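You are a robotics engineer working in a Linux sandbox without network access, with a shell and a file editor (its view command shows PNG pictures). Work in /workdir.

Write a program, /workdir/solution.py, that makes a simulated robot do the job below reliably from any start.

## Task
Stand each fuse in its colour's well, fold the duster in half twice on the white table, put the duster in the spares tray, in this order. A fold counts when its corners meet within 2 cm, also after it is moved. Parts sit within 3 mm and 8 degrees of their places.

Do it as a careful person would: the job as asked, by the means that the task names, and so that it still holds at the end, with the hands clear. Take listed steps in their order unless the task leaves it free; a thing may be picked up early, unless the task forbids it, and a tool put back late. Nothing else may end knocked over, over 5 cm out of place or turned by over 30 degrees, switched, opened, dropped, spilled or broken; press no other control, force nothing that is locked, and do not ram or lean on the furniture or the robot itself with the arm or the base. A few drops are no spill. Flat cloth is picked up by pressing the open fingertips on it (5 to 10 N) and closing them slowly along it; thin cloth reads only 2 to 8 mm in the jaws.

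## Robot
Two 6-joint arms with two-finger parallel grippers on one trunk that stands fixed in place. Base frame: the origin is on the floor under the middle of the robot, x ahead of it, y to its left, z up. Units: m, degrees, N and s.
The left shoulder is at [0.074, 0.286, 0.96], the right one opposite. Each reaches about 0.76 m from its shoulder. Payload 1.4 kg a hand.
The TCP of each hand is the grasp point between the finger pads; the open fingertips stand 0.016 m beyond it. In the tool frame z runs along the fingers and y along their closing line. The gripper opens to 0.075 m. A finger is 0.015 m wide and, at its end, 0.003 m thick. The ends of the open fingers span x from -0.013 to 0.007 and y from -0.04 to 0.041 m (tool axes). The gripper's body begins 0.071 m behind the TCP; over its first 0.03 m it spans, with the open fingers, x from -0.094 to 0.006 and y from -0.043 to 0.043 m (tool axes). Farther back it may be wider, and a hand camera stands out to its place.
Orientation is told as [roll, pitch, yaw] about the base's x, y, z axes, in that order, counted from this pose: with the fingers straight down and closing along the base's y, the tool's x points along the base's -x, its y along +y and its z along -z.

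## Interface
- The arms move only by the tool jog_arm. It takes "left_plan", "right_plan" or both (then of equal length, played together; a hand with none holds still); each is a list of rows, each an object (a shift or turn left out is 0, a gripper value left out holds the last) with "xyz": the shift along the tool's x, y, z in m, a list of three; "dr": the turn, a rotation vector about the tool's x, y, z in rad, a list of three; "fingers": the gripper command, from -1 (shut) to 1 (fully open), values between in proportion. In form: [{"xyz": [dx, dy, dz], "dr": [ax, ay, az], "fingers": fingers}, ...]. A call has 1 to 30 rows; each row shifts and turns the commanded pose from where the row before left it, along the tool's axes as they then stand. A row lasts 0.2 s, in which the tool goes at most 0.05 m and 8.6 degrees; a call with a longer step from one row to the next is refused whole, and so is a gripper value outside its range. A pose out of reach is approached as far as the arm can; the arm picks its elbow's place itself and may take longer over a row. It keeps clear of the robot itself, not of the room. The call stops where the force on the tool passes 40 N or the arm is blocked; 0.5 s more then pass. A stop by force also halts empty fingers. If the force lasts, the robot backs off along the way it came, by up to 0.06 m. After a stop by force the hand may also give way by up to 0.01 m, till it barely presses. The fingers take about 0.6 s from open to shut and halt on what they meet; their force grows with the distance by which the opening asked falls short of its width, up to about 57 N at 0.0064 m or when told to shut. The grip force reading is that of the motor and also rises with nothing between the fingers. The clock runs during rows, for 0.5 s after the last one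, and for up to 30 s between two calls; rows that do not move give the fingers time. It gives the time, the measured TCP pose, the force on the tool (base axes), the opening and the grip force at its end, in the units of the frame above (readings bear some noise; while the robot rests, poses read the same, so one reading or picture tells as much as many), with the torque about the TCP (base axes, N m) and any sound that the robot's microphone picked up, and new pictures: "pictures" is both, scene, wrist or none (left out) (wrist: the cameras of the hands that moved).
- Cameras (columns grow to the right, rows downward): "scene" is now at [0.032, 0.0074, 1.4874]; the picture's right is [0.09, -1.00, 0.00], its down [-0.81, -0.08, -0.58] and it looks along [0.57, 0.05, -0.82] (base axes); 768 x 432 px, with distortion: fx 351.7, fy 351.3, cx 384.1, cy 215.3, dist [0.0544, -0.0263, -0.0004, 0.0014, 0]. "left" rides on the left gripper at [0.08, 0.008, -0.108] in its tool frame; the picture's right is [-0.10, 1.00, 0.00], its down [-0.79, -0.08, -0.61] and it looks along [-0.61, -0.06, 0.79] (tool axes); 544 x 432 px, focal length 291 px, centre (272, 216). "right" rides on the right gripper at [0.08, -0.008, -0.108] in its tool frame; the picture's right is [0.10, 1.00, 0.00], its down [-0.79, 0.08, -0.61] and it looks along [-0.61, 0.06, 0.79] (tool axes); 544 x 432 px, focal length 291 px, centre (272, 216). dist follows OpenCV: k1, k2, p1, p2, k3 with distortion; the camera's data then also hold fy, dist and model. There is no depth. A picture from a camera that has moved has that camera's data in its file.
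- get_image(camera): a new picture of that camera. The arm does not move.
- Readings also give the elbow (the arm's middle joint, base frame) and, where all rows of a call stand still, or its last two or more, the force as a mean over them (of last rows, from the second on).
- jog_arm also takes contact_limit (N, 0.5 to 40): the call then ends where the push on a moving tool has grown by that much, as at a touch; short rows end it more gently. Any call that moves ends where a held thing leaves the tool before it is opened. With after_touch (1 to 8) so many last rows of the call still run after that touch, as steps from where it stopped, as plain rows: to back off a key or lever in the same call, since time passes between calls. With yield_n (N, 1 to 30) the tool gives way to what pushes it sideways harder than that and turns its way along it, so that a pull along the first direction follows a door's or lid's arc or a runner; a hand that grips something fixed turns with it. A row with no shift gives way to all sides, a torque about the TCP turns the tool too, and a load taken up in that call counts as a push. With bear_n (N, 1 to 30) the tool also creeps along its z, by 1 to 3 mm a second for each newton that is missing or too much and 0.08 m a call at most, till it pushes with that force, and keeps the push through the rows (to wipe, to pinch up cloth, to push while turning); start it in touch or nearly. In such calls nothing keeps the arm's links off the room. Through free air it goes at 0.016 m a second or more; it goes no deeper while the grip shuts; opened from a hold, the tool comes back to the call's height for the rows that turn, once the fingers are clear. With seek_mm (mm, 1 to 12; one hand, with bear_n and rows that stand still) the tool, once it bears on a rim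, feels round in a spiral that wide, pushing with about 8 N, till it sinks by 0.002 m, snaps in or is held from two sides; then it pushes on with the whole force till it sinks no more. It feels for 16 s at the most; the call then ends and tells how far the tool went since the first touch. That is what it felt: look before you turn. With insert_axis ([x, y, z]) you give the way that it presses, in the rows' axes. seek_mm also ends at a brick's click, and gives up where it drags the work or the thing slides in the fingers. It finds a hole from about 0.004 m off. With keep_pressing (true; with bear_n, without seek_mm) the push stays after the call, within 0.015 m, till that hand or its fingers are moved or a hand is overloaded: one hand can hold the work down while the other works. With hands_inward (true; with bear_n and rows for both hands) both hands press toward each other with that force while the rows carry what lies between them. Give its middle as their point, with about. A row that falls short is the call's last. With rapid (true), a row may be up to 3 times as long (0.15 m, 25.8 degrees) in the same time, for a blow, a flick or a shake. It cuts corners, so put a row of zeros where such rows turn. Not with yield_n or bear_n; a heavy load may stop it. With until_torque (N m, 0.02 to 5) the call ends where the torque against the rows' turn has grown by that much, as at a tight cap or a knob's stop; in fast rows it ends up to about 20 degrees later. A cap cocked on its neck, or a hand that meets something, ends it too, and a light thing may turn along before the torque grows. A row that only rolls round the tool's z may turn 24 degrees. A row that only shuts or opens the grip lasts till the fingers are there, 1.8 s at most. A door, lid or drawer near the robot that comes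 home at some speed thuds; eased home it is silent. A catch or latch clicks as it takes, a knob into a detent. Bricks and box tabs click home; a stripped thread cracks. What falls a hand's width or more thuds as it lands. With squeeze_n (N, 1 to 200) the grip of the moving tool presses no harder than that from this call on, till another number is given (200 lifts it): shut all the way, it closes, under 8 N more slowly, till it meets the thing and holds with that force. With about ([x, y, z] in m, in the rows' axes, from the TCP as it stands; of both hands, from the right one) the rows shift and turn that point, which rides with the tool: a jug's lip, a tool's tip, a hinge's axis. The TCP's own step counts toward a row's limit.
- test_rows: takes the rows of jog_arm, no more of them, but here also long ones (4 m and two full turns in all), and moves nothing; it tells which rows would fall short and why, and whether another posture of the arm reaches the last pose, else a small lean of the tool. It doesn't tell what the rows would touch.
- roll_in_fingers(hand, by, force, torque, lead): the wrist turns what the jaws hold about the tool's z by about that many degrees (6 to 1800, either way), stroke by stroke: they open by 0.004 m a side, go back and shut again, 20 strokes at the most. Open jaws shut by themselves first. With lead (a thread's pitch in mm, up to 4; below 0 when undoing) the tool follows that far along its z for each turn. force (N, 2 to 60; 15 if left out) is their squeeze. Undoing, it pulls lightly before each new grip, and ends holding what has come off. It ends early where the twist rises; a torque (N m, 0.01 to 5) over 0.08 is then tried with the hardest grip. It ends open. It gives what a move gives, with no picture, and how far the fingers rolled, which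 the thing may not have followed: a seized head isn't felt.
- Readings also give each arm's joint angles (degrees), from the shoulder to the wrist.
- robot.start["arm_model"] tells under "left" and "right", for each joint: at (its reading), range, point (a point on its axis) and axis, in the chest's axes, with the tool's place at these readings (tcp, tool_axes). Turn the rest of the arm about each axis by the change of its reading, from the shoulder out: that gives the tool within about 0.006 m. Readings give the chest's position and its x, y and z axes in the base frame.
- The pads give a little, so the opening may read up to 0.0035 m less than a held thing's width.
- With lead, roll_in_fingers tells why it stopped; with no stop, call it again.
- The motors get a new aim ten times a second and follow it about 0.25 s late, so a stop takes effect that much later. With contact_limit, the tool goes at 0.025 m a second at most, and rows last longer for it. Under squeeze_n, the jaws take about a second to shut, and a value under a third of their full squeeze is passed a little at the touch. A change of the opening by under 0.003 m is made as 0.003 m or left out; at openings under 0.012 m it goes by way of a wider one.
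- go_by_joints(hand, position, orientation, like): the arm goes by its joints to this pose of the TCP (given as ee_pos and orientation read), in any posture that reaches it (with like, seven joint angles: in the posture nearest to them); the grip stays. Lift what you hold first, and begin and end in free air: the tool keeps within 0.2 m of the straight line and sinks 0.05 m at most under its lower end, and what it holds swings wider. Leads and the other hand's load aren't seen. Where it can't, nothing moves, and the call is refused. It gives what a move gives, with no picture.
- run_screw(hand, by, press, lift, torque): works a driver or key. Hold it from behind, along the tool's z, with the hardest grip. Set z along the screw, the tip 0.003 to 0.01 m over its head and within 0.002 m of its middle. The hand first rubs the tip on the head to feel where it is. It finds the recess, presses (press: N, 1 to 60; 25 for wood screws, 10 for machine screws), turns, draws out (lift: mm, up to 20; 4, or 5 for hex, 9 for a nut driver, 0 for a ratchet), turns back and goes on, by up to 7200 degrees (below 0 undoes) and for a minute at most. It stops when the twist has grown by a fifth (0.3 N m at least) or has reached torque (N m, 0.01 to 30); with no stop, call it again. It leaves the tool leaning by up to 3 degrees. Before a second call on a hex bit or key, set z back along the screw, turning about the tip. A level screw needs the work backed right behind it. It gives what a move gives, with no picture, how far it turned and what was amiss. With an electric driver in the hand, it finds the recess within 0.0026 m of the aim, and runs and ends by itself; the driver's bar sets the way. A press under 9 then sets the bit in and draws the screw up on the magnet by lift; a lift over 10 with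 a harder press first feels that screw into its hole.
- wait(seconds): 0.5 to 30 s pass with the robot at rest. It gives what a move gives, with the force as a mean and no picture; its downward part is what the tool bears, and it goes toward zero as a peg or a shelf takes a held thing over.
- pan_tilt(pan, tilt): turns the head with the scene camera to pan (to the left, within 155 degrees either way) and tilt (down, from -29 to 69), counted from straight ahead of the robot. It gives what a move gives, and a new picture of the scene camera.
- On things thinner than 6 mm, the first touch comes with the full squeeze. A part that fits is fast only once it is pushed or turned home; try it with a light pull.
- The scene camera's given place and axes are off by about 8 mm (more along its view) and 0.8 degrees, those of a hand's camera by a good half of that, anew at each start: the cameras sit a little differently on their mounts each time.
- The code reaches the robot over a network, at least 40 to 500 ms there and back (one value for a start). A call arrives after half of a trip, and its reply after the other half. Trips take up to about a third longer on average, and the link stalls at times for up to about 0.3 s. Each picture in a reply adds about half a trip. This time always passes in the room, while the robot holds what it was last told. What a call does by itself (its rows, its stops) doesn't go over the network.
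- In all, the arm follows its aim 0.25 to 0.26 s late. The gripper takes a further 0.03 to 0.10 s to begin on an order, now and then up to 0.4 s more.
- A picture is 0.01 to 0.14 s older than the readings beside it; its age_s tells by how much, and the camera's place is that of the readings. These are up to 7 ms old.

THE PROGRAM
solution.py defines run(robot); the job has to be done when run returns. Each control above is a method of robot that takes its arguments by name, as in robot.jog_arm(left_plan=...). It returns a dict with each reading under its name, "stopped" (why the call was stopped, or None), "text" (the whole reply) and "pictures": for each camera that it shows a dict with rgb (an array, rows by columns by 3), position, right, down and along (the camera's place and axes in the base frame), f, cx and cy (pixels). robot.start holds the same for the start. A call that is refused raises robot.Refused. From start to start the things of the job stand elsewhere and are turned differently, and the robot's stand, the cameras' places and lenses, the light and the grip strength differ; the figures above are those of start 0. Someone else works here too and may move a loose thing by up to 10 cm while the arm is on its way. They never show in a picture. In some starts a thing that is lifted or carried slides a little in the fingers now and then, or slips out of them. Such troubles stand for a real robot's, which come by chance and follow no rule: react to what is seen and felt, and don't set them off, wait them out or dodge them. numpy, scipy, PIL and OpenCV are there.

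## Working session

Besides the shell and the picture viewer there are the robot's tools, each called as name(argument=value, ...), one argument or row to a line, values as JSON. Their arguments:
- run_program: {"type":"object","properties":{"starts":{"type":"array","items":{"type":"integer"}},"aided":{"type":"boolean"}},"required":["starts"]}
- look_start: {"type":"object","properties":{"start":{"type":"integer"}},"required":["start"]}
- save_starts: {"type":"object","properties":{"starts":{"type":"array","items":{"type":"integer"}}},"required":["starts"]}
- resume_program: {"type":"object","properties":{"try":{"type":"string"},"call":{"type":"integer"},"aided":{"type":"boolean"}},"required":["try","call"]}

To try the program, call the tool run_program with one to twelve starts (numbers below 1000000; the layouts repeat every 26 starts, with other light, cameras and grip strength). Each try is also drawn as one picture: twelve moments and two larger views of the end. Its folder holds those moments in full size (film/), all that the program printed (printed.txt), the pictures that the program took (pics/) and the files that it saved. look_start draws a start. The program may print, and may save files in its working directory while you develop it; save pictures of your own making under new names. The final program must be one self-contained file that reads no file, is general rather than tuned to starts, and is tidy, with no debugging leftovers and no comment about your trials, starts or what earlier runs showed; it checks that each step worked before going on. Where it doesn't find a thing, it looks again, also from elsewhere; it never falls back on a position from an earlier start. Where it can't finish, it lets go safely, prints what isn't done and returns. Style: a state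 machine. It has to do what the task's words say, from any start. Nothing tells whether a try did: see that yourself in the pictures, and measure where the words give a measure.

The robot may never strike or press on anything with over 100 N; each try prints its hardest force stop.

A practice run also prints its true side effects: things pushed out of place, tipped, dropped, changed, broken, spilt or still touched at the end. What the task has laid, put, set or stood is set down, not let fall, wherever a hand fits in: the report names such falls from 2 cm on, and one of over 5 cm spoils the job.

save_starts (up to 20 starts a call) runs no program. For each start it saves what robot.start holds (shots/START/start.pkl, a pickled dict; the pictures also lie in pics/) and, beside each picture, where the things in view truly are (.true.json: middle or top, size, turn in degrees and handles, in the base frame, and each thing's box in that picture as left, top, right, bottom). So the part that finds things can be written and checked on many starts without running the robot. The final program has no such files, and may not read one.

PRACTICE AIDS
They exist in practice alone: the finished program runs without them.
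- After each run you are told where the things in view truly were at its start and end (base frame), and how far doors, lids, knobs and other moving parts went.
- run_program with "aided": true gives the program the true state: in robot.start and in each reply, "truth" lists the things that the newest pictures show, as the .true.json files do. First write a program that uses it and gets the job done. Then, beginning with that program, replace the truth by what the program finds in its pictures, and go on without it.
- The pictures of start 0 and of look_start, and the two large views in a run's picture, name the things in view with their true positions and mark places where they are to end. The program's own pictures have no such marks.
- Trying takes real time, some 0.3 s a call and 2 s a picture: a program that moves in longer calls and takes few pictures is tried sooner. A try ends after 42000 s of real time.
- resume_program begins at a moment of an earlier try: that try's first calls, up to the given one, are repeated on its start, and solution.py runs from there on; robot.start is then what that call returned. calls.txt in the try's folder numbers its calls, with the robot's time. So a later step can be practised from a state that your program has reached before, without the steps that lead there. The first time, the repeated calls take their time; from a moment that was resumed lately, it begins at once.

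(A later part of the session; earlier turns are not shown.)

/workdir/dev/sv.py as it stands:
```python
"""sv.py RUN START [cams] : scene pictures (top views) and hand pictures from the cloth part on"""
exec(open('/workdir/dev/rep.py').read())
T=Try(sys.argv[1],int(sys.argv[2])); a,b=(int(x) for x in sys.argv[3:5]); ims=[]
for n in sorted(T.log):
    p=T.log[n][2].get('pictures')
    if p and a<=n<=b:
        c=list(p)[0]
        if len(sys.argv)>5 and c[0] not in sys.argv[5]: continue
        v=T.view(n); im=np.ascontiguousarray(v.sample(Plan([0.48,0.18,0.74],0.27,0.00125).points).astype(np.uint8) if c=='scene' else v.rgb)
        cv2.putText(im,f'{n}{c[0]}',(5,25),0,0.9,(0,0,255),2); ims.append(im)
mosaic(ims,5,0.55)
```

```bash
cd /workdir && cat src/f_cloth_job.py
```

```text
    # ------------------------------------------------------------------------ handling cloth

    def holds_cloth(self, hands=HANDS):
        return all(0.0006 < self.rig.opening(hand) < 0.016 for hand in hands)

    def close_look(self, hand, guess, height=0.0, play=0):
        """A corner of the duster as a hand's own camera places it, or None."""
        guess = Corner(at_level(guess.tip, self.felt[hand] + height), guess.bearing)
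        corner = Outline(self.rig.look(hand), guess.tip, 0.12, 0.001).square_corner(guess, play)
        note('  corner', hand, corner and (np.round(1e3 * corner.tip, 1), np.round(1e3 * (corner.tip - guess.tip)), corner.bearing - guess.bearing, corner.plainness))
        return corner

    def hover(self, pinches, height, back=0.0):
        """Take hands over the places of their pinches; a leaning hand may stand back from there."""
        spots = {hand: pinch.spot(Pinch.OPENING, height) for hand, pinch in pinches.items()}
        self.rig.travel({hand: within_reach(hand, *tips_at(point - back * flat(axes[:, 2]), axes))
                         for hand, (point, axes) in spots.items()},
                        self.level(height + 0.04), opening=Pinch.OPENING)

    def approach(self, corners, plan, height=0.0, back=0.0):
        """See corners from close by, or else from farther off; gives the pinches planned for them."""
        for farther in (0, 0.03):
            self.hover({hand: plan(hand, corner) for hand, corner in corners.items()},
                       0.06 + farther, back + 2 * farther)
            seen = {hand: self.close_look(hand, corner, height, 18) for hand, corner in corners.items()}
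            if all(seen.values()):
                return {hand: plan(hand, seen[hand]) for hand in seen}
        return None

    def pinch_up(self, pinches):
        """Press the open fingertips down and close them slowly; tells whether they hold cloth."""
        rig = self.rig
        rises = rig.press({hand: pinch.spot(Pinch.OPENING) for hand, pinch in pinches.items()},
                          Pinch.FORCE)
        if rises is None:
            return False
        for hand, pinch in pinches.items():
            pinch.pin = pinch.pin + rises[hand] * UP
            self.felt[hand] = pinch.pin[2] - pinch.thickness
        widths = np.linspace(Pinch.OPENING, 0.015, 8)[1:]
        rig.move({hand: [pressing(hand, *pinch.spot(width), Pinch.FORCE) for width in [*widths, 0.004]]
                  for hand, pinch in pinches.items()}, opening=[*widths, 0], onward=True)
        for hand in pinches:
            if rig.opening(hand) > 0.009 or rig.reply[hand + '_gripper_force'] < 30:
                rig.grip([hand], 0)
        note('   closed', {h: (round(1e3 * rig.opening(h), 1), p.lean, np.round(1e3 * (rig.fingertips(h) - p.pin)))
                           for h, p in pinches.items()})
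        return self.holds_cloth(pinches)

    def pinch_corners(self, plan, back=0.0):
        """Take the chosen corners; a hand that misses tries once more while the other keeps hold."""
        self.pinches, empty = {}, HANDS
        for _ in range(2):
            pinches = self.approach({hand: self.corners[hand] for hand in empty}, plan, back=back)
            if not pinches:
                break
            self.pinches.update(pinches)
            if self.pinch_up(pinches):
                return True
            empty = [hand for hand in HANDS if not self.holds_cloth([hand])]
            self.let_go(empty, min(self.rig.opening(hand) for hand in empty))
        return False

    def scoop(self, way, wide):
        """Slide the right hand's lower fingertip from the table through spots (point, axes), and
        close on the cloth that has come to lie on it; gives how thick that reads."""
        rig = self.rig
        rig.travel({'right': tips_at(*jaws(*way[0], wide, 0.04))}, self.level(0.07), opening=wide)
        rises = rig.press({'right': jaws(*way[0], wide, 0)}, 1)
        if rises is None:
            return 0.0
        for spot in way[1:]:
            force = -0.5 if spot[0][2] > way[0][0][2] else 1
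            rig.move({'right': [pressing('right', *jaws(*spot, wide, rises['right']), force)]},
                     step=0.006, onward=True)
            note('   slid', np.round(1e3 * (rig.fingertips('right') - jaws(*spot, wide, rises['right'])[0])), far_tip(self, jaws))
        widths = np.linspace(wide, 0.012, 5)[1:]
        rig.move({'right': [tips_at(*jaws(*way[-1], width, rises['right'] + 0.003)) for width in widths]},
                 opening=widths - [0.002, 0.003, 0.006, 0.012], onward=True)
        rig.grip(['right'], 0)
        note('   closed', {'right': (round(1e3 * rig.opening('right'), 1), 0)}, peek(self, ['right', 'scene'][:3 - self.folds]), in_tool(self))
        return rig.opening('right') if self.holds_cloth(['right']) else 0.0

    def smooth(self, pin, yaw, layers):
        """Pin the cloth down with one fingertip of the left hand, and open the other leftward over it."""
        def spot(width, rise):
            return jaws(pinch.pin, pinch.spot(width)[1], width, rise)

        rig, widths = self.rig, np.linspace(0.014, FULL_OPENING, 9)
        pinch = Pinch('left', at_level(pin, self.felt['left']), yaw, -1, layers)
        pinch.lean += 4
        rig.travel({'left': tips_at(*spot(widths[0], 0.03))}, self.level(0.07), opening=widths[0])
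        rises = rig.press({'left': spot(widths[0], 0)}, 5)
        note('   pinned', pinch.lean, peek(self, ['left']))
        if rises is not None:
            rig.move({'left': [pressing('left', *spot(width, rises['left']), 5) for width in widths]},
                     opening=widths, onward=True)
        self.let_go(['left'], FULL_OPENING)
        note('   stroked', peek(self, ['left']))

    def from_the_right(self, points, slope):
        """Upright-closing axes that point as far to the left as lets the right hand reach points."""
        for by in range(60, 0, -5):
            axes = sidelong(self.tray.yaw + by, slope, -90)
            if all(reachable('right', *tips_at(point, axes), elbow=30) for point in points):
                break
        note('   by', by)
        return axes

    def lead(self, spots, **options):
        """Lead each hand's fingertips through its spots (point, axes), as near as they reach."""
        return self.rig.move({hand: [within_reach(hand, *tips_at(*spot)) for spot in way]
                              for hand, way in spots.items()}, **options)

    def sweep(self, path, step, yaws=None, **options):
        """Lead both hands abreast over the bench: path gives depth, half their span and height."""
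        yaws = yaws or self.yaws
        self.lead({hand: [(self.bench.point(depth, side * half, height), tool(yaws[hand]))
                          for depth, half, height in path] for hand, side in SIDE.items()},
                  step=step, **options)

    def set_down(self, spots):
        """Lead the held cloth through its spots, and to the last of them with care."""
        self.lead({hand: way[:-1] for hand, way in spots.items()}, step=0.012, onward=True)
        self.rig.arrive({hand: within_reach(hand, *tips_at(*way[-1])) for hand, way in spots.items()},
                        passes=2)
        note('   aimed', {h: np.round(1e3 * self.rig.fingertips(h), 1) for h in spots}, peek(self, spots if self.folds else []))

    def let_go(self, hands=HANDS, opening=0.06):
        """Open the fingers and lift them off the cloth."""
        rig = self.rig
        rig.grip(hands, opening)
        self.lead({hand: [(rig.fingertips(hand) + rise * UP, rig.pose(hand)[1]) for rise in (0.002, 0.06)]
                   for hand in hands}, step=0.012, onward=True)

    def slip_out(self, hand, bearing, opening, swing=0 * UP, climb=0.15):
        """Open a hand a little, and draw its lower finger out from under the cloth."""
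        rig = self.rig
        tips, axes = rig.fingertips(hand), rig.pose(hand)[1]
        rig.grip([hand], opening)
        self.lead({hand: [(tips + by * toward(bearing) + rise * UP, turn(by / 0.055 * swing) @ axes)
                          for by, rise in ((0.025, 0.015 * climb), (0.042, 0.045 * climb), (0.055, 0.06))]},
                  step=0.008, onward=True)
        note('   released', peek(self, [hand]))

    def drop_step(self):
        """Lower whatever cloth is held onto the table and let go, to begin anew from how it lies."""
        rig = self.rig
        low = {hand: [(at_level(rig.fingertips(hand), self.level(0.03)), rig.pose(hand)[1])]
               for hand in HANDS if self.holds_cloth([hand])}
        if low:
            self.lead(low, step=0.02)
        self.let_go()
        return self.survey_duster

    # ---------------------------------------------------------------- spreading the duster

    def choose_places(self):
        """Choose the bench (the middle of the near edge of the spread duster), and the place for
        the second fold (the near right corner of the strip): both near, but well on the table."""
        def on_table(*points):
            return all(tray.over_table(point, 0.02) for point in points)

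        tray = self.tray
        benches = [Frame([x, y, tray.table], yaw) for x, y, yaw in itertools.product(
            np.arange(0.3, 0.45, 0.005), np.arange(0.18, 0.3, 0.01), range(2, 16, 2))]
        benches = [bench for bench in benches
                   if on_table(bench.point(-0.01, -0.19), bench.point(-0.01, 0.19))
                   and all(tray.clearance(bench.point(depth, -0.19)) > 0.05 for depth in (0, 0.18, 0.3))]
        places = [Frame([x, y, tray.table], 15) for x, y in itertools.product(
            np.arange(0.385, 0.45, 0.005), np.arange(0.08, 0.15, 0.005))]
        places = [place for place in places if tray.clearance(place.origin) > 0.2
                  and on_table(place.origin, place.point(0, DUSTER_SIDE))]
        if not (benches and places):
            raise Trouble('there is no room within reach to fold the duster')
        self.bench = min(benches, key=lambda bench: bench.origin @ [1, 0.5, 0] + 0.001 * bench.yaw)
        self.place, self.felt = places[0], dict.fromkeys(HANDS, tray.table)
        note('bench', self.bench.origin, self.bench.yaw, self.place.origin)
        return self.survey_duster

    def survey_duster(self):
        """See from the head how the duster lies, and so whether the last step has worked."""
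        self.park(['left'])
        self.park()
        view = self.rig.look('scene')
        outline = Outline(view, self.bench.point(0.2, -0.1), 0.6)
        if outline.area < 0.008:
            self.turn_head(self.attempt('find the duster', 5))
            return self.survey_duster
        self.duster, depth, width = outline.box(self.place.yaw)
        note('survey', self.duster.origin, self.duster.yaw, 'size', depth, width, outline.area / (depth * width))
        self.corners = {hand: outline.farthest(self.duster.yaw + 135 * SIDE[hand]) for hand in HANDS}
        oblong = abs(outline.area / (depth * width) - 1) < 0.08
        long = abs(gap(*[corner.tip for corner in self.corners.values()]) - DUSTER_SIDE) < 0.025
        off_half = np.abs(np.array([depth, width]) - DUSTER_SIDE / 2)
        if self.folds == 2 and oblong and off_half.max() < 0.035:
            over_tray = Outline(view, self.tray.point(TRAY_BAY, 0.2, TRAY_HEIGHT), 0.5)
            note('   in tray', [1e3 * np.array([v.min(), v.max()]) for v in self.tray.local(over_tray.rim)])
            outside = self.tray.clearance(over_tray.rim)
            if outside.mean() < 0 and outside.max() > 0.025:
                raise Trouble('the duster hangs over the rim of the tray')
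            return self.finish if outside.mean() < 0 else self.place_square
        if self.folds and oblong and long and off_half[0] < 0.016:
            self.folds = 1
            return self.place_strip
        self.folds = 0
        if long and depth > 0.28:
            return self.pinch_edge
        self.corners = outline.plainest_pair()
        return self.pinch_heap

    def pinch_heap(self):
        """Take the two corners that lie plainest, so far in that both fingertips are on the cloth."""
        def plan(hand, corner):
            ahead = heading(corner.tip - ARM_BASE[hand])
            yaw = ahead + wrapped(corner.bearing - ahead, 90)
            lengthwise = abs(wrapped(yaw - corner.bearing, 180)) > 45
            return Pinch(hand, corner.inside(0.034 if lengthwise else 0.024), yaw, 0)

        self.attempt('pick the duster up', 6)
        if not self.corners:
            raise Trouble('no two corners of the duster lie free')
        return self.lift_heap if self.pinch_corners(plan, back=0.08) else self.drop_step

    def lift_heap(self):
        """Raise the held corners, and turn them to point outward and ahead."""
        halfway = {}
        for hand, pinch in self.pinches.items():
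            swing = wrapped(self.bench.yaw + 45 * SIDE[hand] - self.corners[hand].bearing)
            self.yaws[hand] = np.clip(pinch.yaw + swing, -110, 125)
            halfway[hand] = (pinch.yaw + self.yaws[hand]) / 2
        self.lead({hand: [pinch.spot(0, 0.025)] for hand, pinch in self.pinches.items()},
                  step=0.012, onward=True)
        self.sweep([(0.16, 0.13, 0.16)], 0.03, halfway)
        return self.spread if self.holds_cloth() else self.drop_step

    def spread(self):
        """Let the duster hang and lay it down away from the robot, till its near edge lies straight."""
        tries = self.attempt('spread the duster', 18)
        self.sweep([(0.12, 0.147, 0.3), (0.06, 0.157, 0.39), (-0.06, 0.157, 0.39)], 0.03)
        self.sweep([(-0.055, 0.159, 0.35), *np.linspace((0.08, 0.159, 0.28), (0.3, 0.159, 0.08), 6),
                    (0.32, 0.159, 0.03)], 0.022)
        outline = Outline(self.rig.look('scene'), self.bench.point(0.1, 0), 0.35)
        if outline.area > 0.03 and self.holds_cloth() and tries % 3:
            _, length, crooked = outline.near_edge(self.bench.yaw)
            note('   near edge', length, crooked)
            if length < DUSTER_SIDE - 0.01 or crooked > 0.032:
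                return self.spread
        self.let_go()
        return self.survey_duster

    # ---------------------------------------------------------------------- the first fold

    def pinch_edge(self):
        """Take the near corners of the spread duster."""
        def plan(hand, corner):
            bearing = corner.bearing + EDGE_TURN[hand]
            pin = corner.inside(0.012) - (EDGE_PINCH[hand] - 0.012) * toward(bearing)
            return Pinch(hand, pin, bearing - 90 * SIDE[hand], SIDE[hand])

        self.attempt('make the first fold', 9)
        self.refolds = []
        return self.lift_edge if self.pinch_corners(plan) else self.drop_step

    def lift_edge(self):
        """Raise the held corners, and turn them as they are to be laid down."""
        self.yaws = {hand: self.bench.yaw + 45 * SIDE[hand] + EDGE_TURN[hand] for hand in HANDS}
        note('   pinched', peek(self, ['left']))
< truncated lines 269-316 >
....bench.yaw)
        note('laid', edge.origin, edge.yaw, length, crooked)
        if abs(length - DUSTER_SIDE) > 0.035 or gap(edge.origin, self.bench.origin) > 0.16:
            return self.lay_half if self.tries['lay the duster out'] % 4 else self.drop_step
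        if crooked > 0.014 and self.tries['lay the duster out'] % 4:
            return self.lay_half
        yaw, edge = edge.yaw, Frame(edge.origin, edge.yaw - 3.5)
        free = {hand: Corner(edge.point(0, side * DUSTER_SIDE / 2), edge.yaw + 135 * side)
                for hand, side in SIDE.items()}
        self.lead(self.arc(free, yaw, (88, 0.031), (107, 0.02), (124, 0.014)), step=0.016)
        seen = {}
        for stage in (150, 0.018), (159, 0.015), (146, 0.036), (160, 0.005):
            self.lead(self.arc(free, yaw, stage), step=0.014)
            seen = {hand: self.close_look(hand, free[hand]) or seen.get(hand) for hand in HANDS}
            shift = sum(flat(seen[hand].tip - free[hand].tip) for hand in HANDS if seen[hand])
            free = {hand: seen[hand] or Corner(free[hand].tip + shift, free[hand].bearing) for hand in HANDS}
            if all(seen.values()):
                break
        self.set_down(self.arc(free, yaw, (167, 0.006), (172, 0.005)))
        self.duster = Frame(free['right'].tip, heading(free['left'].tip - free['right'].tip) - 90)
        return self.check_crease

    def check_crease(self):
        """See, before letting go, whether the crease lies flat along the middle; if not, fold again.

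        A crease that was drawn too far stands up first at its left end; one that was not drawn far
        enough, at its right."""
        strip = Frame(at_level(self.duster.origin, self.level(LAYER)), self.duster.yaw)
        outline = Outline(self.rig.look('scene'), strip.point(0.1, 0.2), 0.25, 0.001)
        width = outline.across(strip.point(0.1, 0.28), strip.yaw) or DUSTER_SIDE / 2
        left, right = (outline.shade(strip.point(0.12, along), strip.yaw) for along in (0.31, 0.14))
        note('   crease scene', width, round(100 * left), round(100 * right))
        change = None
        if not 0.18 < width < 0.196:
            change = (0.006, 0.006) if width < DUSTER_SIDE / 2 else (-0.006, 0)
        elif min(left, right) < 0.935:
            change = (0.003 if left < right - 0.04 else -0.002, 0.006)
        if change and len(self.refolds) < 4:
            self.refolds.append(change)
            return self.lay_half
        self.let_go(opening=FULL_OPENING)
        self.folds = 1
        return self.survey_duster

    # --------------------------------------------------------------------- the second fold

    def place_strip(self):
        """Smooth the strip's left end toward the corners. Then slide it, under a fingertip at each
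        end, to where both hands reach its right end."""
        def plan(hand, corner):
            return Pinch(hand, corner.inside(0.05), corner.bearing - 90 * SIDE[hand], 0, 2)

        rig = self.rig
        self.attempt('make the second fold', 6)
        pinches = self.approach(self.corners, plan, LAYER)
        if not pinches:
            return self.survey_duster
        end = Frame(pinches['left'].pin, pinches['left'].yaw - 45)
        self.smooth(end.point(0.07, -0.01), end.yaw + 70, 2)
        span, starts, ends, axes = gap(pinches['left'].pin, pinches['right'].pin), {}, {}, {}
        for hand, pinch in pinches.items():
            starts[hand] = pinch.pin + 0.03 * toward(pinch.yaw - 45 * SIDE[hand])
            ends[hand] = at_level(self.place.point(0.065, 0.036 + span * (hand == 'left')), pinch.pin[2])
            yaw = heading(starts[hand] + ends[hand] - 2 * ARM_BASE[hand])
            lean = max(Pinch(hand, point, yaw, 0).lean for point in (starts[hand], ends[hand]))
            axes[hand] = tool(yaw, lean + 6 * (hand == 'right'))
        rig.travel({hand: tips_at(starts[hand] + 0.04 * UP, axes[hand]) for hand in HANDS},
                   self.level(0.04), opening=0)
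        rises = rig.press({hand: (starts[hand], axes[hand]) for hand in HANDS}, 4)
        if rises is None:
            return self.drop_step
        rig.move({hand: [pressing(hand, ends[hand] + rises[hand] * UP, axes[hand], 4)] for hand in HANDS},
                 step=0.008, onward=True)
        self.let_go(opening=0)
        return self.raise_end

    def raise_end(self):
        """Pinch the strip's right end at its crease in the left hand, and raise it a little."""
        def plan(hand, corner):
            pin = Frame(corner.tip, corner.bearing + 45).point(*CREASE_PINCH)
            pinch = Pinch(hand, at_level(pin, self.felt[hand]), corner.bearing + 45, -1, 2)
            pinch.lean += 6
            return pinch

        place, yaw = self.place, self.place.yaw
        self.lead({'left': [(place.point(0.1, 0.3, 0.1), tool(yaw)),
                            (place.point(0.19, 0.25, 0.08), tool(yaw))],
                   'right': [(place.point(0.02, 0, 0.11), sidelong(yaw + 40, 60, -70)),
                             (place.point(-0.005, -0.025, 0.07), sidelong(yaw + 55, 35, -90))]})
        self.pinches = self.approach({'left': Corner(place.point(0.18, 0), yaw - 45)}, plan, 3 * LAYER)
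        corner = self.close_look('right', Corner(place.origin, yaw - 135), 2 * LAYER)
        if not (corner and self.pinches and self.pinch_up(self.pinches)):
            return self.drop_step
        self.duster = Frame(at_level(corner.tip, self.felt['right']), yaw)
        pinch = self.pinches['left']
        self.lead({'left': [(Frame(pinch.pin, yaw).point(-0.001 * share, 0, 0.032 * share),
                             stance(yaw, pinch.lean, 34 * share)) for share in (0.4, 1)]},
                  step=0.012, onward=True)
        return self.take_corners

    def take_corners(self):
        """Run a finger of the right hand under the raised end to its two corners, and take them."""
        end = self.duster
        corner = self.close_look('right', Corner(end.point(0.015, 0.003), end.yaw - 135), 2 * LAYER, 12)
        drawn = np.clip(end.local(corner.tip)[0], 0.008, 0.045) if corner else 0.024
        note('   end', end.point(drawn, -0.008), far_tip(self, None, None), drawn)
        entry = end.local(self.rig.fingertips('left'))[0] - 0.063
        way = ((entry, -0.02, 0, 55), (entry, 0.046, 0, 55), (entry - 0.005, 0.046, 0.024, 55),
               (drawn + 0.012, 0.041, 0.004, 55), (drawn + 0.02, 0.022, 0.004, 19))
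        held = self.scoop([(end.point(*spot), sidelong(end.yaw + by, 28, -90)) for *spot, by in way], 0.064)
        return self.fold_over if held > TWO_LAYERS else self.drop_step

    def fold_over(self):
        """Lift the right end, which draws the strip along, and turn it over onto the left end."""
        def spots(origins, *stages):
            """Each stage: how far left and up, and the right hand's bearing, slope and roll."""
            return {hand: [(Frame(origins[hand], yaw).point(0, left, height),
                            stance(yaw - 26, 0, 50) if hand == 'left' else sidelong(yaw + by, slope, roll))
                           for left, height, by, slope, roll in stages] for hand in HANDS}

        def landings():
            return {hand: Frame(at_level(end.origin, self.felt[hand]), yaw).point(*LANDING[hand])
                    for hand in HANDS}

        rig, yaw = self.rig, self.place.yaw
        grips = {hand: at_level(rig.fingertips(hand), self.felt[hand]) for hand in HANDS}
        self.lead(spots(grips, (-0.02, 0.05, 19, 32, -75), (-0.16, 0.085, 12, 35, -45),
                        (-0.215, 0.13, 5, 35, -20), (-0.25, 0.15, 0, 35, -10)), step=0.014, onward=True)
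        outline = Outline(rig.look('scene'), self.place.point(0.1, 0, 0.003), 0.25)
        if outline.area < 0.012 or not self.holds_cloth():
            return self.drop_step
        end = outline.left_end(yaw)
        note('   stack', end.origin, end.yaw, end.local(rig.fingertips('right')), in_tool(self))
        yaw, ahead = end.yaw, end.local(rig.fingertips('right'))[0] - LANDING['right'][0]
        end = Frame(end.point(np.clip(ahead, -0.014, -0.002), 0), yaw)
        self.lead(spots(landings(), (-0.125, 0.096, -6, 38, 30), (-0.073, 0.058, -12, 38, 60)),
                  step=0.014, onward=True)
        end = self.left_end_from_close(end)
        goals = landings()
        self.lead(spots(goals, (-0.042, 0.032, -14, 38, 60), (-0.014, 0.01, -17, 38, 85)),
                  step=0.012, onward=True)
        point = at_level(end.point(0.14, -0.025), self.felt['left'] + 2 * LAYER)
        edge = Outline(rig.look('left'), point, 0.055, 0.001).border(point, yaw + 90)
        note('   edge', None if edge is None else end.local(edge))
        if edge is not None:
            goals['left'] += np.clip(end.local(edge)[1], -0.012, 0.018) * toward(yaw + 90)
        # A taut edge draws the hands together: the right one then has it far from its corners.
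        drawn = sum(side * (goals[hand] - rig.fingertips(hand)) for hand, side in SIDE.items()) @ toward(yaw)
        goals['right'] += 1.1 * np.clip(drawn, 0, 0.012) * toward(yaw)
        self.set_down(spots(goals, (-0.006, 0.005, -17, 38, 85), (0, 0, -17, 38, 85)))
        note('   landed', in_tool(self))
        self.slip_out('left', yaw + 90, 0.026)
        aside = rig.fingertips('left') + 0.1 * toward(yaw + 80) + 0.02 * UP
        self.lead({'left': [(aside, stance(yaw - 10, 15, 45))]})
        note('   alone', in_tool(self))
        self.slip_out('right', yaw + 110, 0.016, np.radians(20) * UP)
        corner = Frame(goals['left'], yaw).point(*-np.add(LANDING['left'], (0, DUSTER_SIDE / 2, 0)))
        self.folds, self.duster = 2, Frame(corner, yaw)
        return self.smooth_corner

    def left_end_from_close(self, end):
        """The strip's near left corner, bettered by what the right hand's camera sees of its edges."""
        point = at_level(end.point(0.04, -0.04), self.felt['right'] + 2 * LAYER)
        outline = Outline(self.rig.look('right'), point, 0.12, 0.001)
        near = outline.border(point, end.yaw + 180)
        note('   near', None if near is None else end.local(near), peek(self, ['scene']))
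        if near is not None:
            end = Frame(end.point(np.clip(end.local(near)[0], -0.015, 0.015), 0), end.yaw)
        left = outline.border(end.point(0.045, -0.025), end.yaw + 90)
        note('   left', None if left is None else end.local(left))
        if left is not None:
            end = Frame(end.point(0, 0.6 * np.clip(end.local(left)[1] - 0.004, -0.012, 0.01)), end.yaw)
        return end

    def smooth_corner(self):
        """Smooth the corner that the left hand has curled."""
        self.park(['right'])
        self.smooth(self.duster.point(*SMOOTHING_PIN), self.duster.yaw - 15, 4)
        return self.survey_duster

    # ----------------------------------------------------------------------- into the tray

    def place_square(self):
        """Slide the folded duster into line with the bay, under the left fingertips, which stay on it."""
        rig, tray = self.rig, self.tray
        self.attempt('put the duster in the tray', 5)
        goal = Frame(tray.point(TRAY_BAY - 0.11, TRAY_HALF_WIDTH + 0.18), tray.yaw)
        start, end = (Pinch('left', at_level(frame.point(*SQUARE_PIN), self.felt['left']),
                            frame.yaw - 30, 0, 4) for frame in (self.duster, goal))
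        start.lean = end.lean = max(start.lean, end.lean) + 4
        self.hover({'left': start}, 0.03)
        rises = rig.press({'left': start.spot(Pinch.OPENING)}, 4)
        if rises is None:
            return self.drop_step
        rig.move({'left': [pressing('left', *end.spot(Pinch.OPENING, rises['left']), 4)]},
                 step=0.012, onward=True)
        self.duster = goal
        return self.take_square

    def take_square(self):
        """Take the folded duster by its right edge, which is the second crease."""
        rig, lookout = self.rig, self.duster.point(-0.005, -0.025, 0.07)
        rig.travel({'right': tips_at(lookout, self.from_the_right([lookout], 35))},
                   self.level(0.12), opening=0)
        guess = Corner(at_level(self.duster.origin, self.felt['right'] + 3 * LAYER), self.duster.yaw - 135)
        outline = Outline(rig.look('right'), guess.tip, 0.12, 0.001)
        if outline.area < 0.004:
            return self.drop_step
        corner = outline.square_corner(guess, 6) or outline.farthest(guess.bearing)
        note('  corner', 'right', np.round(1e3 * corner.tip, 1), np.round(1e3 * (corner.tip - guess.tip)), corner.bearing - guess.bearing, corner.plainness)
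        square = Frame(at_level(corner.tip, self.felt['right']), (corner.bearing + 135 + self.duster.yaw) / 2)
        again = (self.attempt('take up the folded duster', 9) - 1) % 3
        bite = SQUARE_BITE + 0.005 * again
        way = [square.point(*spot)
               for spot in ((0.165, -0.022), (0.165, bite), (0.09, bite + 0.011), (0.09, bite))]
        axes = self.from_the_right([point + rise * UP for point in way for rise in (0.02, 0.07)], 18)
        if self.scoop([(point, axes) for point in way], 0.048) < FOUR_LAYERS - 0.0003 * again:
            self.slip_out('right', heading(axes @ WRIST_IN_TOOL), 0.02)
            return self.take_square if again < 2 else self.drop_step
        self.let_go(['left'], Pinch.OPENING)
        self.park(['left'])
        return self.stow

    def stow(self):
        """Draw the duster along the table, over the tray's rim and into its bay."""
        def point(left, height):
            along = np.interp(left, (0.15, first), (TRAY_BAY, depth))
            return at_level(tray.point(along, left), self.felt['right'] + height)

        rig, tray = self.rig, self.tray
        depth, first = tray.local(rig.fingertips('right'))
        way = [point(*stage)
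               for stage in ((first - 0.02, 0.03), (0.17, 0.065), (0.1, 0.065), (0, 0.05), (-0.035, 0.04))]
        axes = self.from_the_right(way + [point(-0.08, 0.026)], 38)
        self.lead({'right': [(stage, axes) for stage in way]}, step=0.01, onward=True)
        outline = Outline(rig.look('scene'), tray.point(TRAY_BAY, 0, 0.02), 0.3)
        if not self.holds_cloth(['right']) or outline.area < 0.008:
            return self.drop_step
        tips, (depths, lefts) = tray.local(rig.fingertips('right')), tray.local(outline.rim)
        end = tray.point(tips[0] + np.clip(TRAY_BAY - (depths.min() + depths.max()) / 2, -0.03, 0.03),
                         np.clip(tips[1] + np.ptp(depths) / 2 - 0.004 - lefts.max(), -0.085, -0.035))
        note('   last', tips, tray.local(end), outline.box(tray.yaw)[0].yaw - tray.yaw)
        self.set_down({'right': [(at_level(end, self.felt['right'] + height), axes)
                                 for height in (0.034, 0.026)]})
        back = heading(axes @ WRIST_IN_TOOL)
        self.slip_out('right', back, 0.02, np.radians(24) * toward(back - 90), 0.5)
        return self.survey_duster

    def finish(self):
        self.stowed = True
```

```bash
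cd /workdir && sed -n 266,318p src/f_cloth_job.py
```

```text
        """Raise the held corners, and turn them as they are to be laid down."""
        self.yaws = {hand: self.bench.yaw + 45 * SIDE[hand] + EDGE_TURN[hand] for hand in HANDS}
        note('   pinched', peek(self, ['left']))
        self.lead({hand: [(pinch.pin + 0.025 * UP, tool(pinch.yaw, pinch.lean))]
                   for hand, pinch in self.pinches.items()}, step=0.012, onward=True)
        if not self.holds_cloth():
            return self.drop_step
        self.sweep([(0.03, 0.16, 0.15)], 0.03)
        return self.lay_half

    def lay_half(self):
        """Let the duster hang, and lay its lower half down with the free edge toward the robot.

        Drawing the held edge taut tells how far from its corners the hands have it."""
        rig = self.rig
        self.attempt('lay the duster out', 24)
        self.sweep([(0, 0.166, 0.3), (-0.06, 0.169, 0.405)], 0.03)
        self.sweep([(-0.04, 0.169, 0.38), *np.linspace((0.05, 0.169, 0.328), (0.27, 0.169, 0.11), 6)],
                   0.022, onward=True)
        self.sweep([(0.27, 0.186, 0.11)], 0.006, onward=True)
        self.span = gap(*[rig.fingertips(hand) for hand in HANDS])
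        self.sweep([(0.27, self.span / 2 - 0.005, 0.11)], 0.008, onward=True)
        note('taut', round(1e3 * self.span), [round(1e3 * rig.opening(hand), 1) for hand in HANDS])
        return self.fold_back if self.holds_cloth() else self.drop_step

    def arc(self, corners, yaw, *stages):
        """The hands' spots on their way round the first crease to the free corners.

        Each stage tells how far round (degrees), and how much slack the cloth has there. The left
        hand has gathered more cloth, and so keeps nearer to the crease. Both sway to the left on the
        way, as the crease would else run askew."""
        ways, inward = {}, (DUSTER_SIDE - self.span) / 2 + 0.004
        gathered, sway = np.sum([(0.3 * max(0, 0.35 - self.span), 0.004), *self.refolds], 0)
        for hand, corner in corners.items():
            free, ways[hand] = Frame(at_level(corner.tip, self.felt[hand]), yaw), []
            for angle, slack in stages:
                radius = DUSTER_SIDE / 2 - EDGE_INSET[hand] - slack
                if hand == 'left':
                    radius -= gathered + np.interp(angle, (150, 167), (0.012, 0))
                ahead, height, _ = radius * toward(angle)
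                left = np.interp(angle, (159, 172), (sway, -0.004)) - (0.5 + SIDE[hand]) * inward
                ways[hand].append((free.point(DUSTER_SIDE / 2 + ahead, left, height),
                                   tool(yaw + 45 * SIDE[hand] + EDGE_TURN[hand])))
        return ways

    def fold_back(self):
        """Bring the held corners back onto the free ones."""
        outline = Outline(self.rig.look('scene'), self.bench.point(0.1, 0), 0.35)
        if outline.area < 0.03:
            return self.drop_step
        edge, length, crooked = outline.near_edge(self.bench.yaw)
        note('laid', edge.origin, edge.yaw, length, crooked)
        if abs(length - DUSTER_SIDE) > 0.035 or gap(edge.origin, self.bench.origin) > 0.16:
```

```bash
cd /workdir && grep -n -i "stop\|force" runs/142_start1680/calls.txt | head -10 | cut -c1-250; grep -n -i "stop" runs/142_start1680/trace.txt | head | cut -c1-250; wc runs/142_start1680/trace.txt runs/142_start1680/printed.txt
```

```text
38:  #39 ! stopped in row 5 (right hand): the held thing left the tool; the commanded pose is now the measured one
140:  #123 ! stops so far: 1, the hardest at 40 N stopped in row 7 (right hand): the force on the tool passed its limit at 40 N (the readings are from after the stop); the commanded pose is now the measured one
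144:  #125 ! stops so far: 1, the hardest at 40 N
149:  #127 ! stops so far: 1, the hardest at 40 N
153:  #129 ! stops so far: 1, the hardest at 40 N
157:  #131 ! stops so far: 1, the hardest at 40 N
158:  #132 ! stops so far: 1, the hardest at 40 N
164:  #135 ! stops so far: 1, the hardest at 40 N
166:  #136 ! stops so far: 1, the hardest at 40 N
168:  #137 ! stops so far: 1, the hardest at 40 N
  398  4558 21683 runs/142_start1680/trace.txt
    1     8    41 runs/142_start1680/printed.txt
  399  4566 21724 total
```

```bash
cd /workdir && sed -n 118,152p runs/142_start1680/trace.txt | cut -c1-220; sed -n 120,126p runs/142_start1680/calls.txt | cut -c1-200; cat src/c_rig.py
```

```text
TRUTH [[292 446 8] [406 92 11] [404 84 1] [295 443 6]] top 21 | 0-3 [-2 4 2] 1-2 [4 7 10] 2-3 [12 -375 -5] spread 379
TRUTH [[290 444 10] [404 92 12] [403 84 1] [293 441 7]] top 12 | 0-3 [-2 4 3] 1-2 [3 7 11] 2-3 [14 -373 -6] spread 377
#103 t=219 raise_end
  #106 pic left
  corner left ([560.4 132.2 743.9], [2 6 0], 0, 0.9421)
  #107 pic right
  corner right ([381.8 79.5 740.9], [-3 -1 0], 0, 0.6378)
   arrive {left: [-1.8228 1.5112 -4.6932]} ([-0.3 -0.3 -0.2])
   arrive {left: [1.0058 1.7938 1.4081]} ([-0.1 0.1 0.1])
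   pressed {left: ([-8.2 4.2 -5], 5.3)}
   pressed {left: ([-8 4.7 -5.5], 7.3)}
TRUTH [[297 433 11] [423 84 9] [418 75 1] [300 432 8]] top 21 | 0-3 [-3 2 3] 1-2 [7 7 8] 2-3 [22 -375 -7] spread 378
   closed {left: (7.1, 12, [2 -11 -0])}
TRUTH [[297 433 11] [440 95 8] [436 86 1] [300 432 8]] top 47 | 0-3 [-3 2 3] 1-2 [6 8 7] 2-3 [42 -369 -7] spread 374
#115 t=243 take_corners
  #116 pic right
  corner right ([410.1 79.6 740.9], [15 -7 0], 12, 0.3028)
  #117 pic right
   end [0.4103 0.0788 0.7369] seen-true [-18 0 -2] 0.02731
   arrive {right: [0.0149 0.2109 1.1554]} ([-0.3 -0.2 -0.2])
   pressed {right: ([-1.5 -0.2 3.2], 2.5)}
   pressed {right: ([-1.4 0.3 3.7], 0.7)}
  #123 ! stops so far: 1, the hardest at 40 N stopped in row 7 (right hand): the force on the tool passed its limit at 40 N (the readings are from after the stop); the commanded pose is now the measured one
  #124 pic right
   slid [13 -40 1] seen-true [-18 1 -2] true-tip [-47 -11 -0]
TRUTH [[297 433 11] [442 110 11] [444 103 1] [300 432 8]] top 54 | 0-3 [-3 2 3] 1-2 [0 7 10] 2-3 [54 -355 -7] spread 361
  #125 ! stops so far: 1, the hardest at 40 N
  #126 pic right
TRUTH [[297 433 11] [442 110 12] [444 103 1] [300 432 8]] top 54 | 0-3 [-3 2 3] 1-2 [0 7 11] 2-3 [54 -355 -7] spread 361
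   slid [-1 0 -5] seen-true [-20 2 -2] true-tip [-26 -40 -19]
TRUTH [[297 433 11] [424 108 19] [415 115 1] [300 432 8]] top 48 | 0-3 [-3 2 3] 1-2 [7 -9 18] 2-3 [29 -336 -7] spread 349
  #127 ! stops so far: 1, the hardest at 40 N
  #128 pic right
   slid [-1 1 -0] seen-true [-14 0 -2] true-tip [3 -16 -3]
TRUTH [[297 433 11] [426 104 18] [411 116 1] [300 432 8]] top 48 | 0-3 [-3 2 3] 1-2 [11 -15 17] 2-3 [25 -334 -7] spread 353
120 248.8 s jog_arm
121 250.5 s jog_arm
122 251.5 s jog_arm
123 253.7 s jog_arm
124 254.1 s get_image
125 256.9 s jog_arm
126 257.3 s get_image
# ------------------------------------------------------------------------------------ the robot

class ArmModel:
    """Where a hand and its camera truly are, given what the motors read.

    The errors are the six joints' offsets, and the camera's shift and turn on its mount."""
    SPREAD = np.array([0.012] * 3 + [0.03, 0.03, 0.035] + [0.004] * 3 + [0.006] * 3)
    SAG = np.array([0, 0.018, 0.022, 0.03, 0, 0])     # rad per kg m of load on a joint

    def __init__(self, hand, errors=np.zeros(12)):
        self.hand, self.errors = hand, errors

    def levers(self, position, axes):
        """What each joint's turn does to the tool, and how far each joint sags."""
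        _, joints, points = posture(self.hand, position, axes)
        masses = ((0.9, points[2], 2), (0.7, points[3], 3), (0.9, points[4] + 0.06 * axes[:, 2], 6))
        load = sum(mass * (np.cross(place - points, -UP) * joints).sum(1) * (np.arange(6) < after)
                   for mass, place, after in masses)
        return np.cross(joints, position - points), joints, self.SAG * load

    def correction(self, levers):
        shifts, turns, sag = levers
        return (self.errors[:6] + sag) @ shifts, (self.errors[:6] + sag) @ turns

    def true_pose(self, position, axes):
        shift, rotation = self.correction(self.levers(position, axes))
        return position + shift, turn(rotation) @ axes

    def reading_for(self, position, axes):
        reading = position, axes
        for _ in range(2):
            shift, rotation = self.correction(self.levers(*reading))
            reading = position - shift, turn(-rotation) @ axes
        return reading

    def mounted(self, view, axes):
        return view.moved(axes @ self.errors[6:9], axes @ self.errors[9:])

    def true_view(self, view, position, axes, levers=None):
        levers = self.levers(position, axes) if levers is None else levers
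        return self.mounted(view, axes).moved(*self.correction(levers), position)


def calibrate(shots, tips, scene, tray):
    """Fit both arms' errors, the scene camera's and the tray's place to views of the rings.

    shots: (hand, view, TCP as read, axes as read, rings); tips: for each hand, one of its shots
    with the pixels of its open fingertips; scene: (view, rings). Gives the arms' models, the
    scene camera's errors, the tray, and the misfit that is left in the worst view, in pixels."""
    spread = np.concatenate([ArmModel.SPREAD, ArmModel.SPREAD, [0.008] * 3, [0.012] * 3,
                             [0.1, 0.1, 0.1, 10]])
    levers = [ArmModel(hand).levers(position, axes) for hand, _, position, axes, _ in shots]

    def unpack(x):
        return ({'left': ArmModel('left', x[:12]), 'right': ArmModel('right', x[12:24])}, x[24:30],
                Tray(tray.origin + x[30:33], tray.yaw + x[33], tray.order))

    def misfits(x):
        models, head, placed = unpack(x)
        parts = [ring_misfit(models[hand].true_view(view, position, axes, lever), rings, placed)
                 for (hand, view, position, axes, rings), lever in zip(shots, levers)]
        parts.append(ring_misfit(scene[0].moved(head[:3], head[3:]), scene[1], placed))
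        for hand, (view, position, axes, pixels) in tips.items():
            seen = models[hand].mounted(view, axes).project(position + OPEN_APEXES @ axes.T)
            parts.append(np.repeat(seen - pixels, 9))
        return parts

    x = np.zeros(len(spread))
    for scale, rounds in ((100, 4), (1.5, 3)):
        x = robust_fit(lambda x: np.concatenate([*misfits(x), x / spread]), x, spread, scale, rounds)
    return *unpack(x), max(np.abs(part).mean() for part in misfits(x)[:len(shots)])


class Rig:
    """The robot, moved and read in the calibrated frame.

    Friction holds each joint back from its command by up to its play. The rig keeps count of this
    slack and takes it up wherever a joint has to turn round."""
    PLAY = np.radians([0.2, 0.75, 0.58, 0.6, 0.35, 0.35])

    def __init__(self, robot):
        self.robot, self.reply = robot, robot.start
        self.models = {hand: ArmModel(hand) for hand in HANDS}
        self.head_errors = np.zeros(6)
        self.aim = {hand: (self.reading(hand), np.zeros(6)) for hand in HANDS}

    def reading(self, hand):
        return np.array(self.reply[hand + '_ee_pos']), axes_of(*self.reply[hand + '_orientation'])

    def pose(self, hand):
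        return self.models[hand].true_pose(*self.reading(hand))

    def fingertips(self, hand):
        position, axes = self.pose(hand)
        return position + axes @ FINGERTIPS

    def opening(self, hand):
        return self.reply[hand + '_grip_width']

    def picture(self, camera):
        """A new picture, with the camera's place as the robot tells it."""
        reply = self.robot.get_image(camera=camera)
        self.reply = {**self.reply, **reply}
        return View(reply['pictures'][camera])

    def look(self, camera):
        view = self.picture(camera)
        if camera == 'scene':
            return view.moved(self.head_errors[:3], self.head_errors[3:])
        return self.models[camera].true_view(view, *self.reading(camera))

    def jog(self, plans, **options):
        """Play rows; tells whether all of them ran."""
        for first in range(0, len(next(iter(plans.values()))), 30):
            rows = {hand + '_plan': plan[first:first + 30] for hand, plan in plans.items()}
            self.reply = self.robot.jog_arm(**rows, **options)
            cut = bool(self.reply['stopped']) or 'out of reach' in self.reply['text']
            if cut or 'bear_n' in options:
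                self.aim.update({hand: (self.reading(hand), np.zeros(6)) for hand in plans})
            if cut:
                return False
        return True

    def rows(self, hand, poses):
        """The rows that lead a hand through poses (as read), from the first of them on."""
        angles = np.radians([posture(hand, *pose)[0] for pose in poses])
        aim, slack = self.aim[hand]
        slack = np.clip(slack + np.radians(posture(hand, *aim)[0]) - angles[0], -self.PLAY, self.PLAY)
        rows, sent = [], None
        for pose, change in zip(poses, np.diff(angles, axis=0, prepend=angles[:1])):
            slack = np.clip(slack + np.clip(8 * change, -self.PLAY, self.PLAY), -self.PLAY, self.PLAY)
            command = jointed(hand, *pose, slack)
            if sent:
                rows.append({'xyz': ((command[0] - sent[0]) @ sent[1]).tolist(),
                             'dr': (turn_between(sent[1], command[1]) @ sent[1]).tolist()})
            sent = command
        self.aim[hand] = poses[-1], slack
        return rows

    def move(self, routes, step=0.034, opening=None, onward=False, **options):
        """Lead hands through poses, leg by leg together; tells whether they got through.

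        A move starts from where a hand is, which takes out what it missed by; or, onward, from
        where it was last sent, which keeps the pull or push that it has. The jaws take on an
        opening at the start, or one for each leg."""
        paths = {hand: [self.aim[hand][0] if onward else self.reading(hand)] for hand in routes}
        first_rows = [0]
        for leg in zip(*routes.values()):
            ways = {}
            for hand, pose in zip(routes, leg):
                start, goal = paths[hand][-1], self.models[hand].reading_for(*pose)
                ways[hand] = start, goal[0] - start[0], turn_between(start[1], goal[1])
            count = 1 + int(max(max(np.linalg.norm(shift) / step, np.linalg.norm(rotation) / 0.11)
                                for _, shift, rotation in ways.values()))
            first_rows.append(first_rows[-1] + count)
            for hand, (start, shift, rotation) in ways.items():
                paths[hand] += [(start[0] + share * shift, turn(share * rotation) @ start[1])
                                for share in np.arange(1, count + 1) / count]
        plans = {hand: self.rows(hand, path) for hand, path in paths.items()}
        if opening is not None:
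            for plan in plans.values():
                for row, width in zip(first_rows, np.atleast_1d(opening)):
                    plan[row]['fingers'] = fingers(width)
        return self.jog(plans, **options)

    def shift(self, hand, by, **options):
        position, axes = self.pose(hand)
        return self.move({hand: [(position + by, axes)]}, **options)

    def arrive(self, goals, within=0.002, passes=3):
        """Lower hands onto poses; tells whether they are now that near.

        Every joint comes from the side that it would go on from, so that a hand stays true
        further down. A hand that misses comes again, with the miss taken off."""
        for again in range(passes):
            routes = {}
            for hand, goal in goals.items():
                if again:
                    self.aim[hand] = self.reading(hand), self.aim[hand][1]
                shifts, turns, _ = self.models[hand].levers(*goal)
                rates = np.linalg.solve(np.hstack([shifts, turns]).T, [*-UP, 0, 0, 0])
                routes[hand] = [jointed(hand, *goal, np.where(rates < -0.1, 2, -2) * self.PLAY), goal]
            if not self.move(routes, step=0.006):
                return False
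            misses = {hand: self.pose(hand)[0] - goal[0] for hand, goal in goals.items()}
            note('   arrive', {hand: 1e3 * miss for hand, miss in misses.items()},
                 [np.degrees(turn_between(self.pose(h)[1], goals[h][1])).round(1) for h in goals])
            goals = {hand: goal for hand, goal in goals.items()
                     if np.linalg.norm(misses[hand] * [1, 1, 0.4]) > within
                     or np.linalg.norm(turn_between(self.pose(hand)[1], goal[1])) > 0.02}
            if not goals:
                return True
        return False

    def route(self, hand, position, axes, level):
        """Poses that lead up to a level, across, and down to a pose, all within reach."""
        start, first = self.pose(hand)
        rotation = turn_between(first, axes)
        count = 1 + int(max(gap(start, position) / 0.06, np.linalg.norm(rotation) / 0.3))
        way = []
        for share in np.linspace(0, 1, count + 1):
            point = start + share * (position - start)
            way.append(within_reach(hand, at_level(point, max(point[2], level)),
                                    turn(share * rotation) @ first))
        if start[2] > level - 0.01:
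            way.pop(0)
        if position[2] >= level:
            way.pop()
        return way + [(position, axes)]

    def travel(self, goals, level, **options):
        """Take hands to poses through free air, no lower on the way than a level."""
        routes = {hand: self.route(hand, *goal, level) for hand, goal in goals.items()}
        legs = max(len(route) for route in routes.values())
        return self.move({hand: route + route[-1:] * (legs - len(route))
                          for hand, route in routes.items()}, **options)

    def press(self, spots, force):
        """Press fingertips on spots (point, axes); gives how much higher they rest, or None."""
        above = {hand: tips_at(point + 0.016 * UP, axes) for hand, (point, axes) in spots.items()}
        self.move({hand: [pose] for hand, pose in above.items()}, step=0.02)
        self.arrive(above, passes=2)
        if any(np.linalg.norm((self.pose(hand)[0] - above[hand][0]) * [1, 1, 0.5]) > 0.01
               for hand in spots):
            return None
        rises = dict.fromkeys(spots, 0.0)
        for _ in range(3):
            self.move({hand: [pressing(hand, point + rises[hand] * UP, axes, force)]
                       for hand, (point, axes) in spots.items()}, step=0.006, onward=True)
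            before, rises = rises, {hand: self.fingertips(hand)[2] - spots[hand][0][2] for hand in spots}
            note('   pressed', {h: (np.round(1e3 * (self.fingertips(h) - spots[h][0]), 1),
                                    self.reply[h + '_wrist_force'][2]) for h in spots})
            if all(abs(rises[hand] - before[hand]) < 0.003 for hand in spots):
                break
        return rises

    def grip(self, hands, opening, **options):
        self.jog({hand: [{'fingers': fingers(opening)}] for hand in hands}, **options)


def jointed(hand, position, axes, changes):
    """A pose after small changes (rad) of the joints."""
    _, joints, points = posture(hand, position, axes)
    return position + changes @ np.cross(joints, position - points), turn(changes @ joints) @ axes


def pressing(hand, point, axes, force):
    """The pose to ask for, so that the soft joints press the fingertips straight down on a point."""
    position, _ = tips_at(point, axes)
    _, joints, points = posture(hand, position, axes)
    torques = np.cross(joints, point - points) @ (-force * UP)
    return jointed(hand, position, axes, torques / JOINT_STIFFNESS)


def fingers(opening):
    return float(np.clip(2 * opening / FULL_OPENING - 1, -1, 1))


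def within_reach(hand, position, axes):
    """This pose, or else the nearest one within reach that is leaned outward or lies higher."""
    side = np.cross(unit(flat(position - ARM_BASE[hand])), UP)
    options = sorted(itertools.product(range(0, 61, 4), (0, 0.02, 0.04, 0.06, 0.08)),
                     key=lambda option: option[0] + 300 * option[1])
    for lean, rise in options:
        pose = position + rise * UP, turn(np.radians(lean) * side) @ axes
        if reachable(hand, *pose, elbow=30):
            return pose
    return position, axes


def viewpoint(hand, target, axes, distance, lowest, slant=17):
    """A pose, near these axes, whose camera sees a target at a slant (degrees) to the fingers."""
    sight = CAMERA_IN_TOOL + distance * toward(90 + slant)[[0, 2, 1]]
    side = np.cross(unit(flat(target - ARM_BASE[hand])), UP)
    for lean in sorted(range(-12, 70, 3), key=abs):
        leaned = turn(np.radians(lean) * side) @ axes
        position = target - leaned @ sight
        position[2] = max(position[2], lowest)
        if reachable(hand, position, leaned):
            return position, leaned
    return None
```

```bash
cd /workdir && python dev/sv.py 142 1680 116 130 slr; sed -n 152,175p runs/142_start1680/trace.txt | cut -c1-200
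```

```text
TRUTH [[297 433 11] [426 104 18] [411 116 1] [300 432 8]] top 48 | 0-3 [-3 2 3] 1-2 [11 -15 17] 2-3 [25 -334 -7] spread 353
  #129 ! stops so far: 1, the hardest at 40 N
  #130 pic right
   slid [-2 3 2] seen-true [-11 -9 -2] true-tip [-8 2 -5]
TRUTH [[297 433 11] [435 105 18] [418 103 1] [300 432 8]] top 46 | 0-3 [-3 2 3] 1-2 [17 -2 17] 2-3 [29 -348 -7] spread 356
  #131 ! stops so far: 1, the hardest at 40 N
  #132 ! stops so far: 1, the hardest at 40 N
  #133 pic right
  #134 pic scene
   closed {right: (1.9, 0)}  rel tips [[8 -13 4] [-9 -10 -13]]
#134 t=266 drop_step
TRUTH [[297 433 11] [430 101 20] [418 99 1] [300 432 8]] top 45 | 0-3 [-3 2 3] 1-2 [12 -1 19] 2-3 [28 -352 -7] spread 358
  #135 ! stops so far: 1, the hardest at 40 N
TRUTH [[297 433 11] [428 94 18] [416 98 1] [300 432 8]] top 28 | 0-3 [-3 2 3] 1-2 [11 -7 17] 2-3 [26 -353 -7] spread 363
  #136 ! stops so far: 1, the hardest at 40 N
TRUTH [[297 433 11] [418 83 7] [421 81 1] [300 432 8]] top 22 | 0-3 [-3 2 3] 1-2 [-2 3 6] 2-3 [26 -370 -7] spread 373
  #137 ! stops so far: 1, the hardest at 40 N
#137 t=272 survey_duster
  #138 ! stops so far: 1, the hardest at 40 N
  #139 ! stops so far: 1, the hardest at 40 N
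  #140 pic scene
survey [0.3932 0.0833 0.7361] 15.52 size 0.1846 0.3693 1.005
#140 t=282 place_strip
  #141 ! stops so far: 1, the hardest at 40 N
```

View /tmp/a.png

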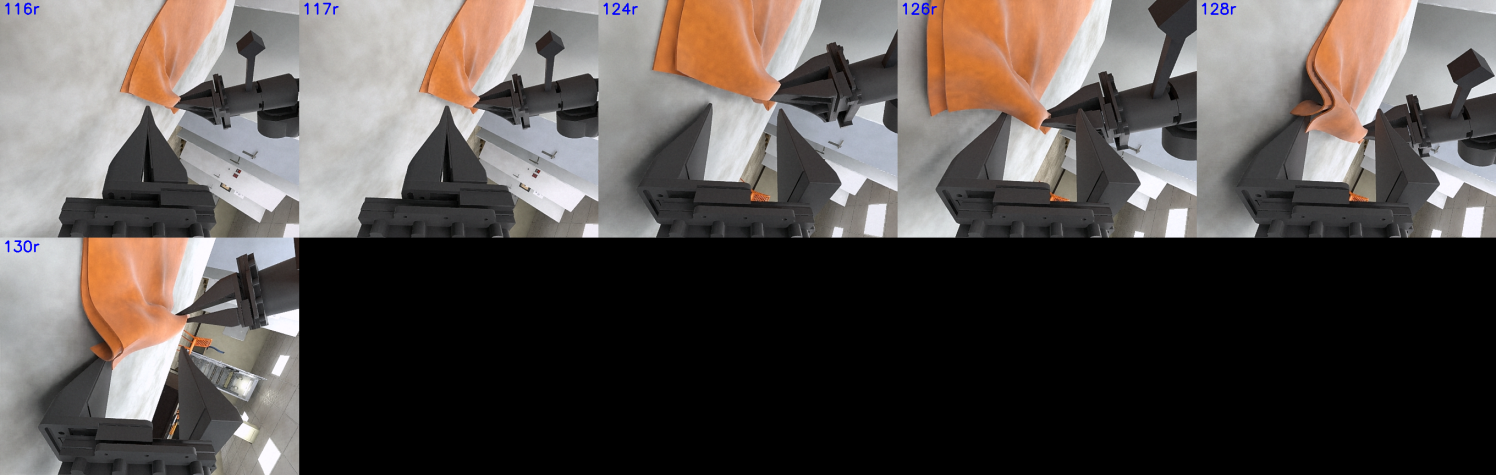

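```bash
cd /workdir && for f in runs/1[1-4]*_start*/trace.txt; do awk -v f=$f '/^#[0-9]+ t=/{s=$3} /force on the tool passed|blocked/{print f, s, substr($0,1,120)}' $f; done | cut -c1-190 | tail -30; ls -d runs/1[1-4]*_start*/trace.txt | wc -l
```

```text
runs/119_start1305/trace.txt drop_step   #39 ! stops so far: 1 stopped in row 1 (left hand): the arm was blocked (arm near the other arm); the commanded pose i
runs/121_start1352/trace.txt pinch_heap   #63 ! stops so far: 1 stopped in row 2 (left hand): the arm was blocked (arm near the other arm); the commanded pose i
runs/121_start1352/trace.txt pinch_heap   #70 ! stops so far: 2 stopped in row 1 (left hand): the arm was blocked (arm near the other arm); the commanded pose i
runs/121_start1352/trace.txt pinch_heap   #89 ! stops so far: 3 stopped in row 3 (left hand): the arm was blocked (arm near the other arm); the commanded pose i
runs/132_start1566/trace.txt pinch_heap   #125 ! stops so far: 1 stopped in row 2 (left hand): the arm was blocked (arm near the other arm); the commanded pose 
runs/132_start1566/trace.txt pinch_heap   #128 ! the left forearm leant on something, up to 10 N stops so far: 2 stopped in row 1 (left hand): the arm was block
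runs/134_start1354/trace.txt pinch_heap   #103 ! stops so far: 1 stopped in row 5 (left hand): the arm was blocked (arm near the other arm); the commanded pose 
runs/134_start1383/trace.txt pinch_heap   #104 ! stops so far: 1 stopped in row 1 (left hand): the arm was blocked (arm near the other arm); the commanded pose 
runs/134_start1383/trace.txt pinch_heap   #111 ! stops so far: 2 stopped in row 1 (left hand): the arm was blocked (arm near the other arm); the commanded pose 
runs/141_start1650/trace.txt pinch_heap   #88 ! the left forearm leant on something, up to 6 N stops so far: 1 stopped in row 6 (left hand): the arm was blocked
runs/141_start1650/trace.txt pinch_heap   #89 ! left hand out of reach, approached as far as the arm can: row 1 (row 1: the arm would meet the other arm; short 
runs/142_start1680/trace.txt take_corners   #123 ! stops so far: 1, the hardest at 40 N stopped in row 7 (right hand): the force on the tool passed its limit at 4
228
```

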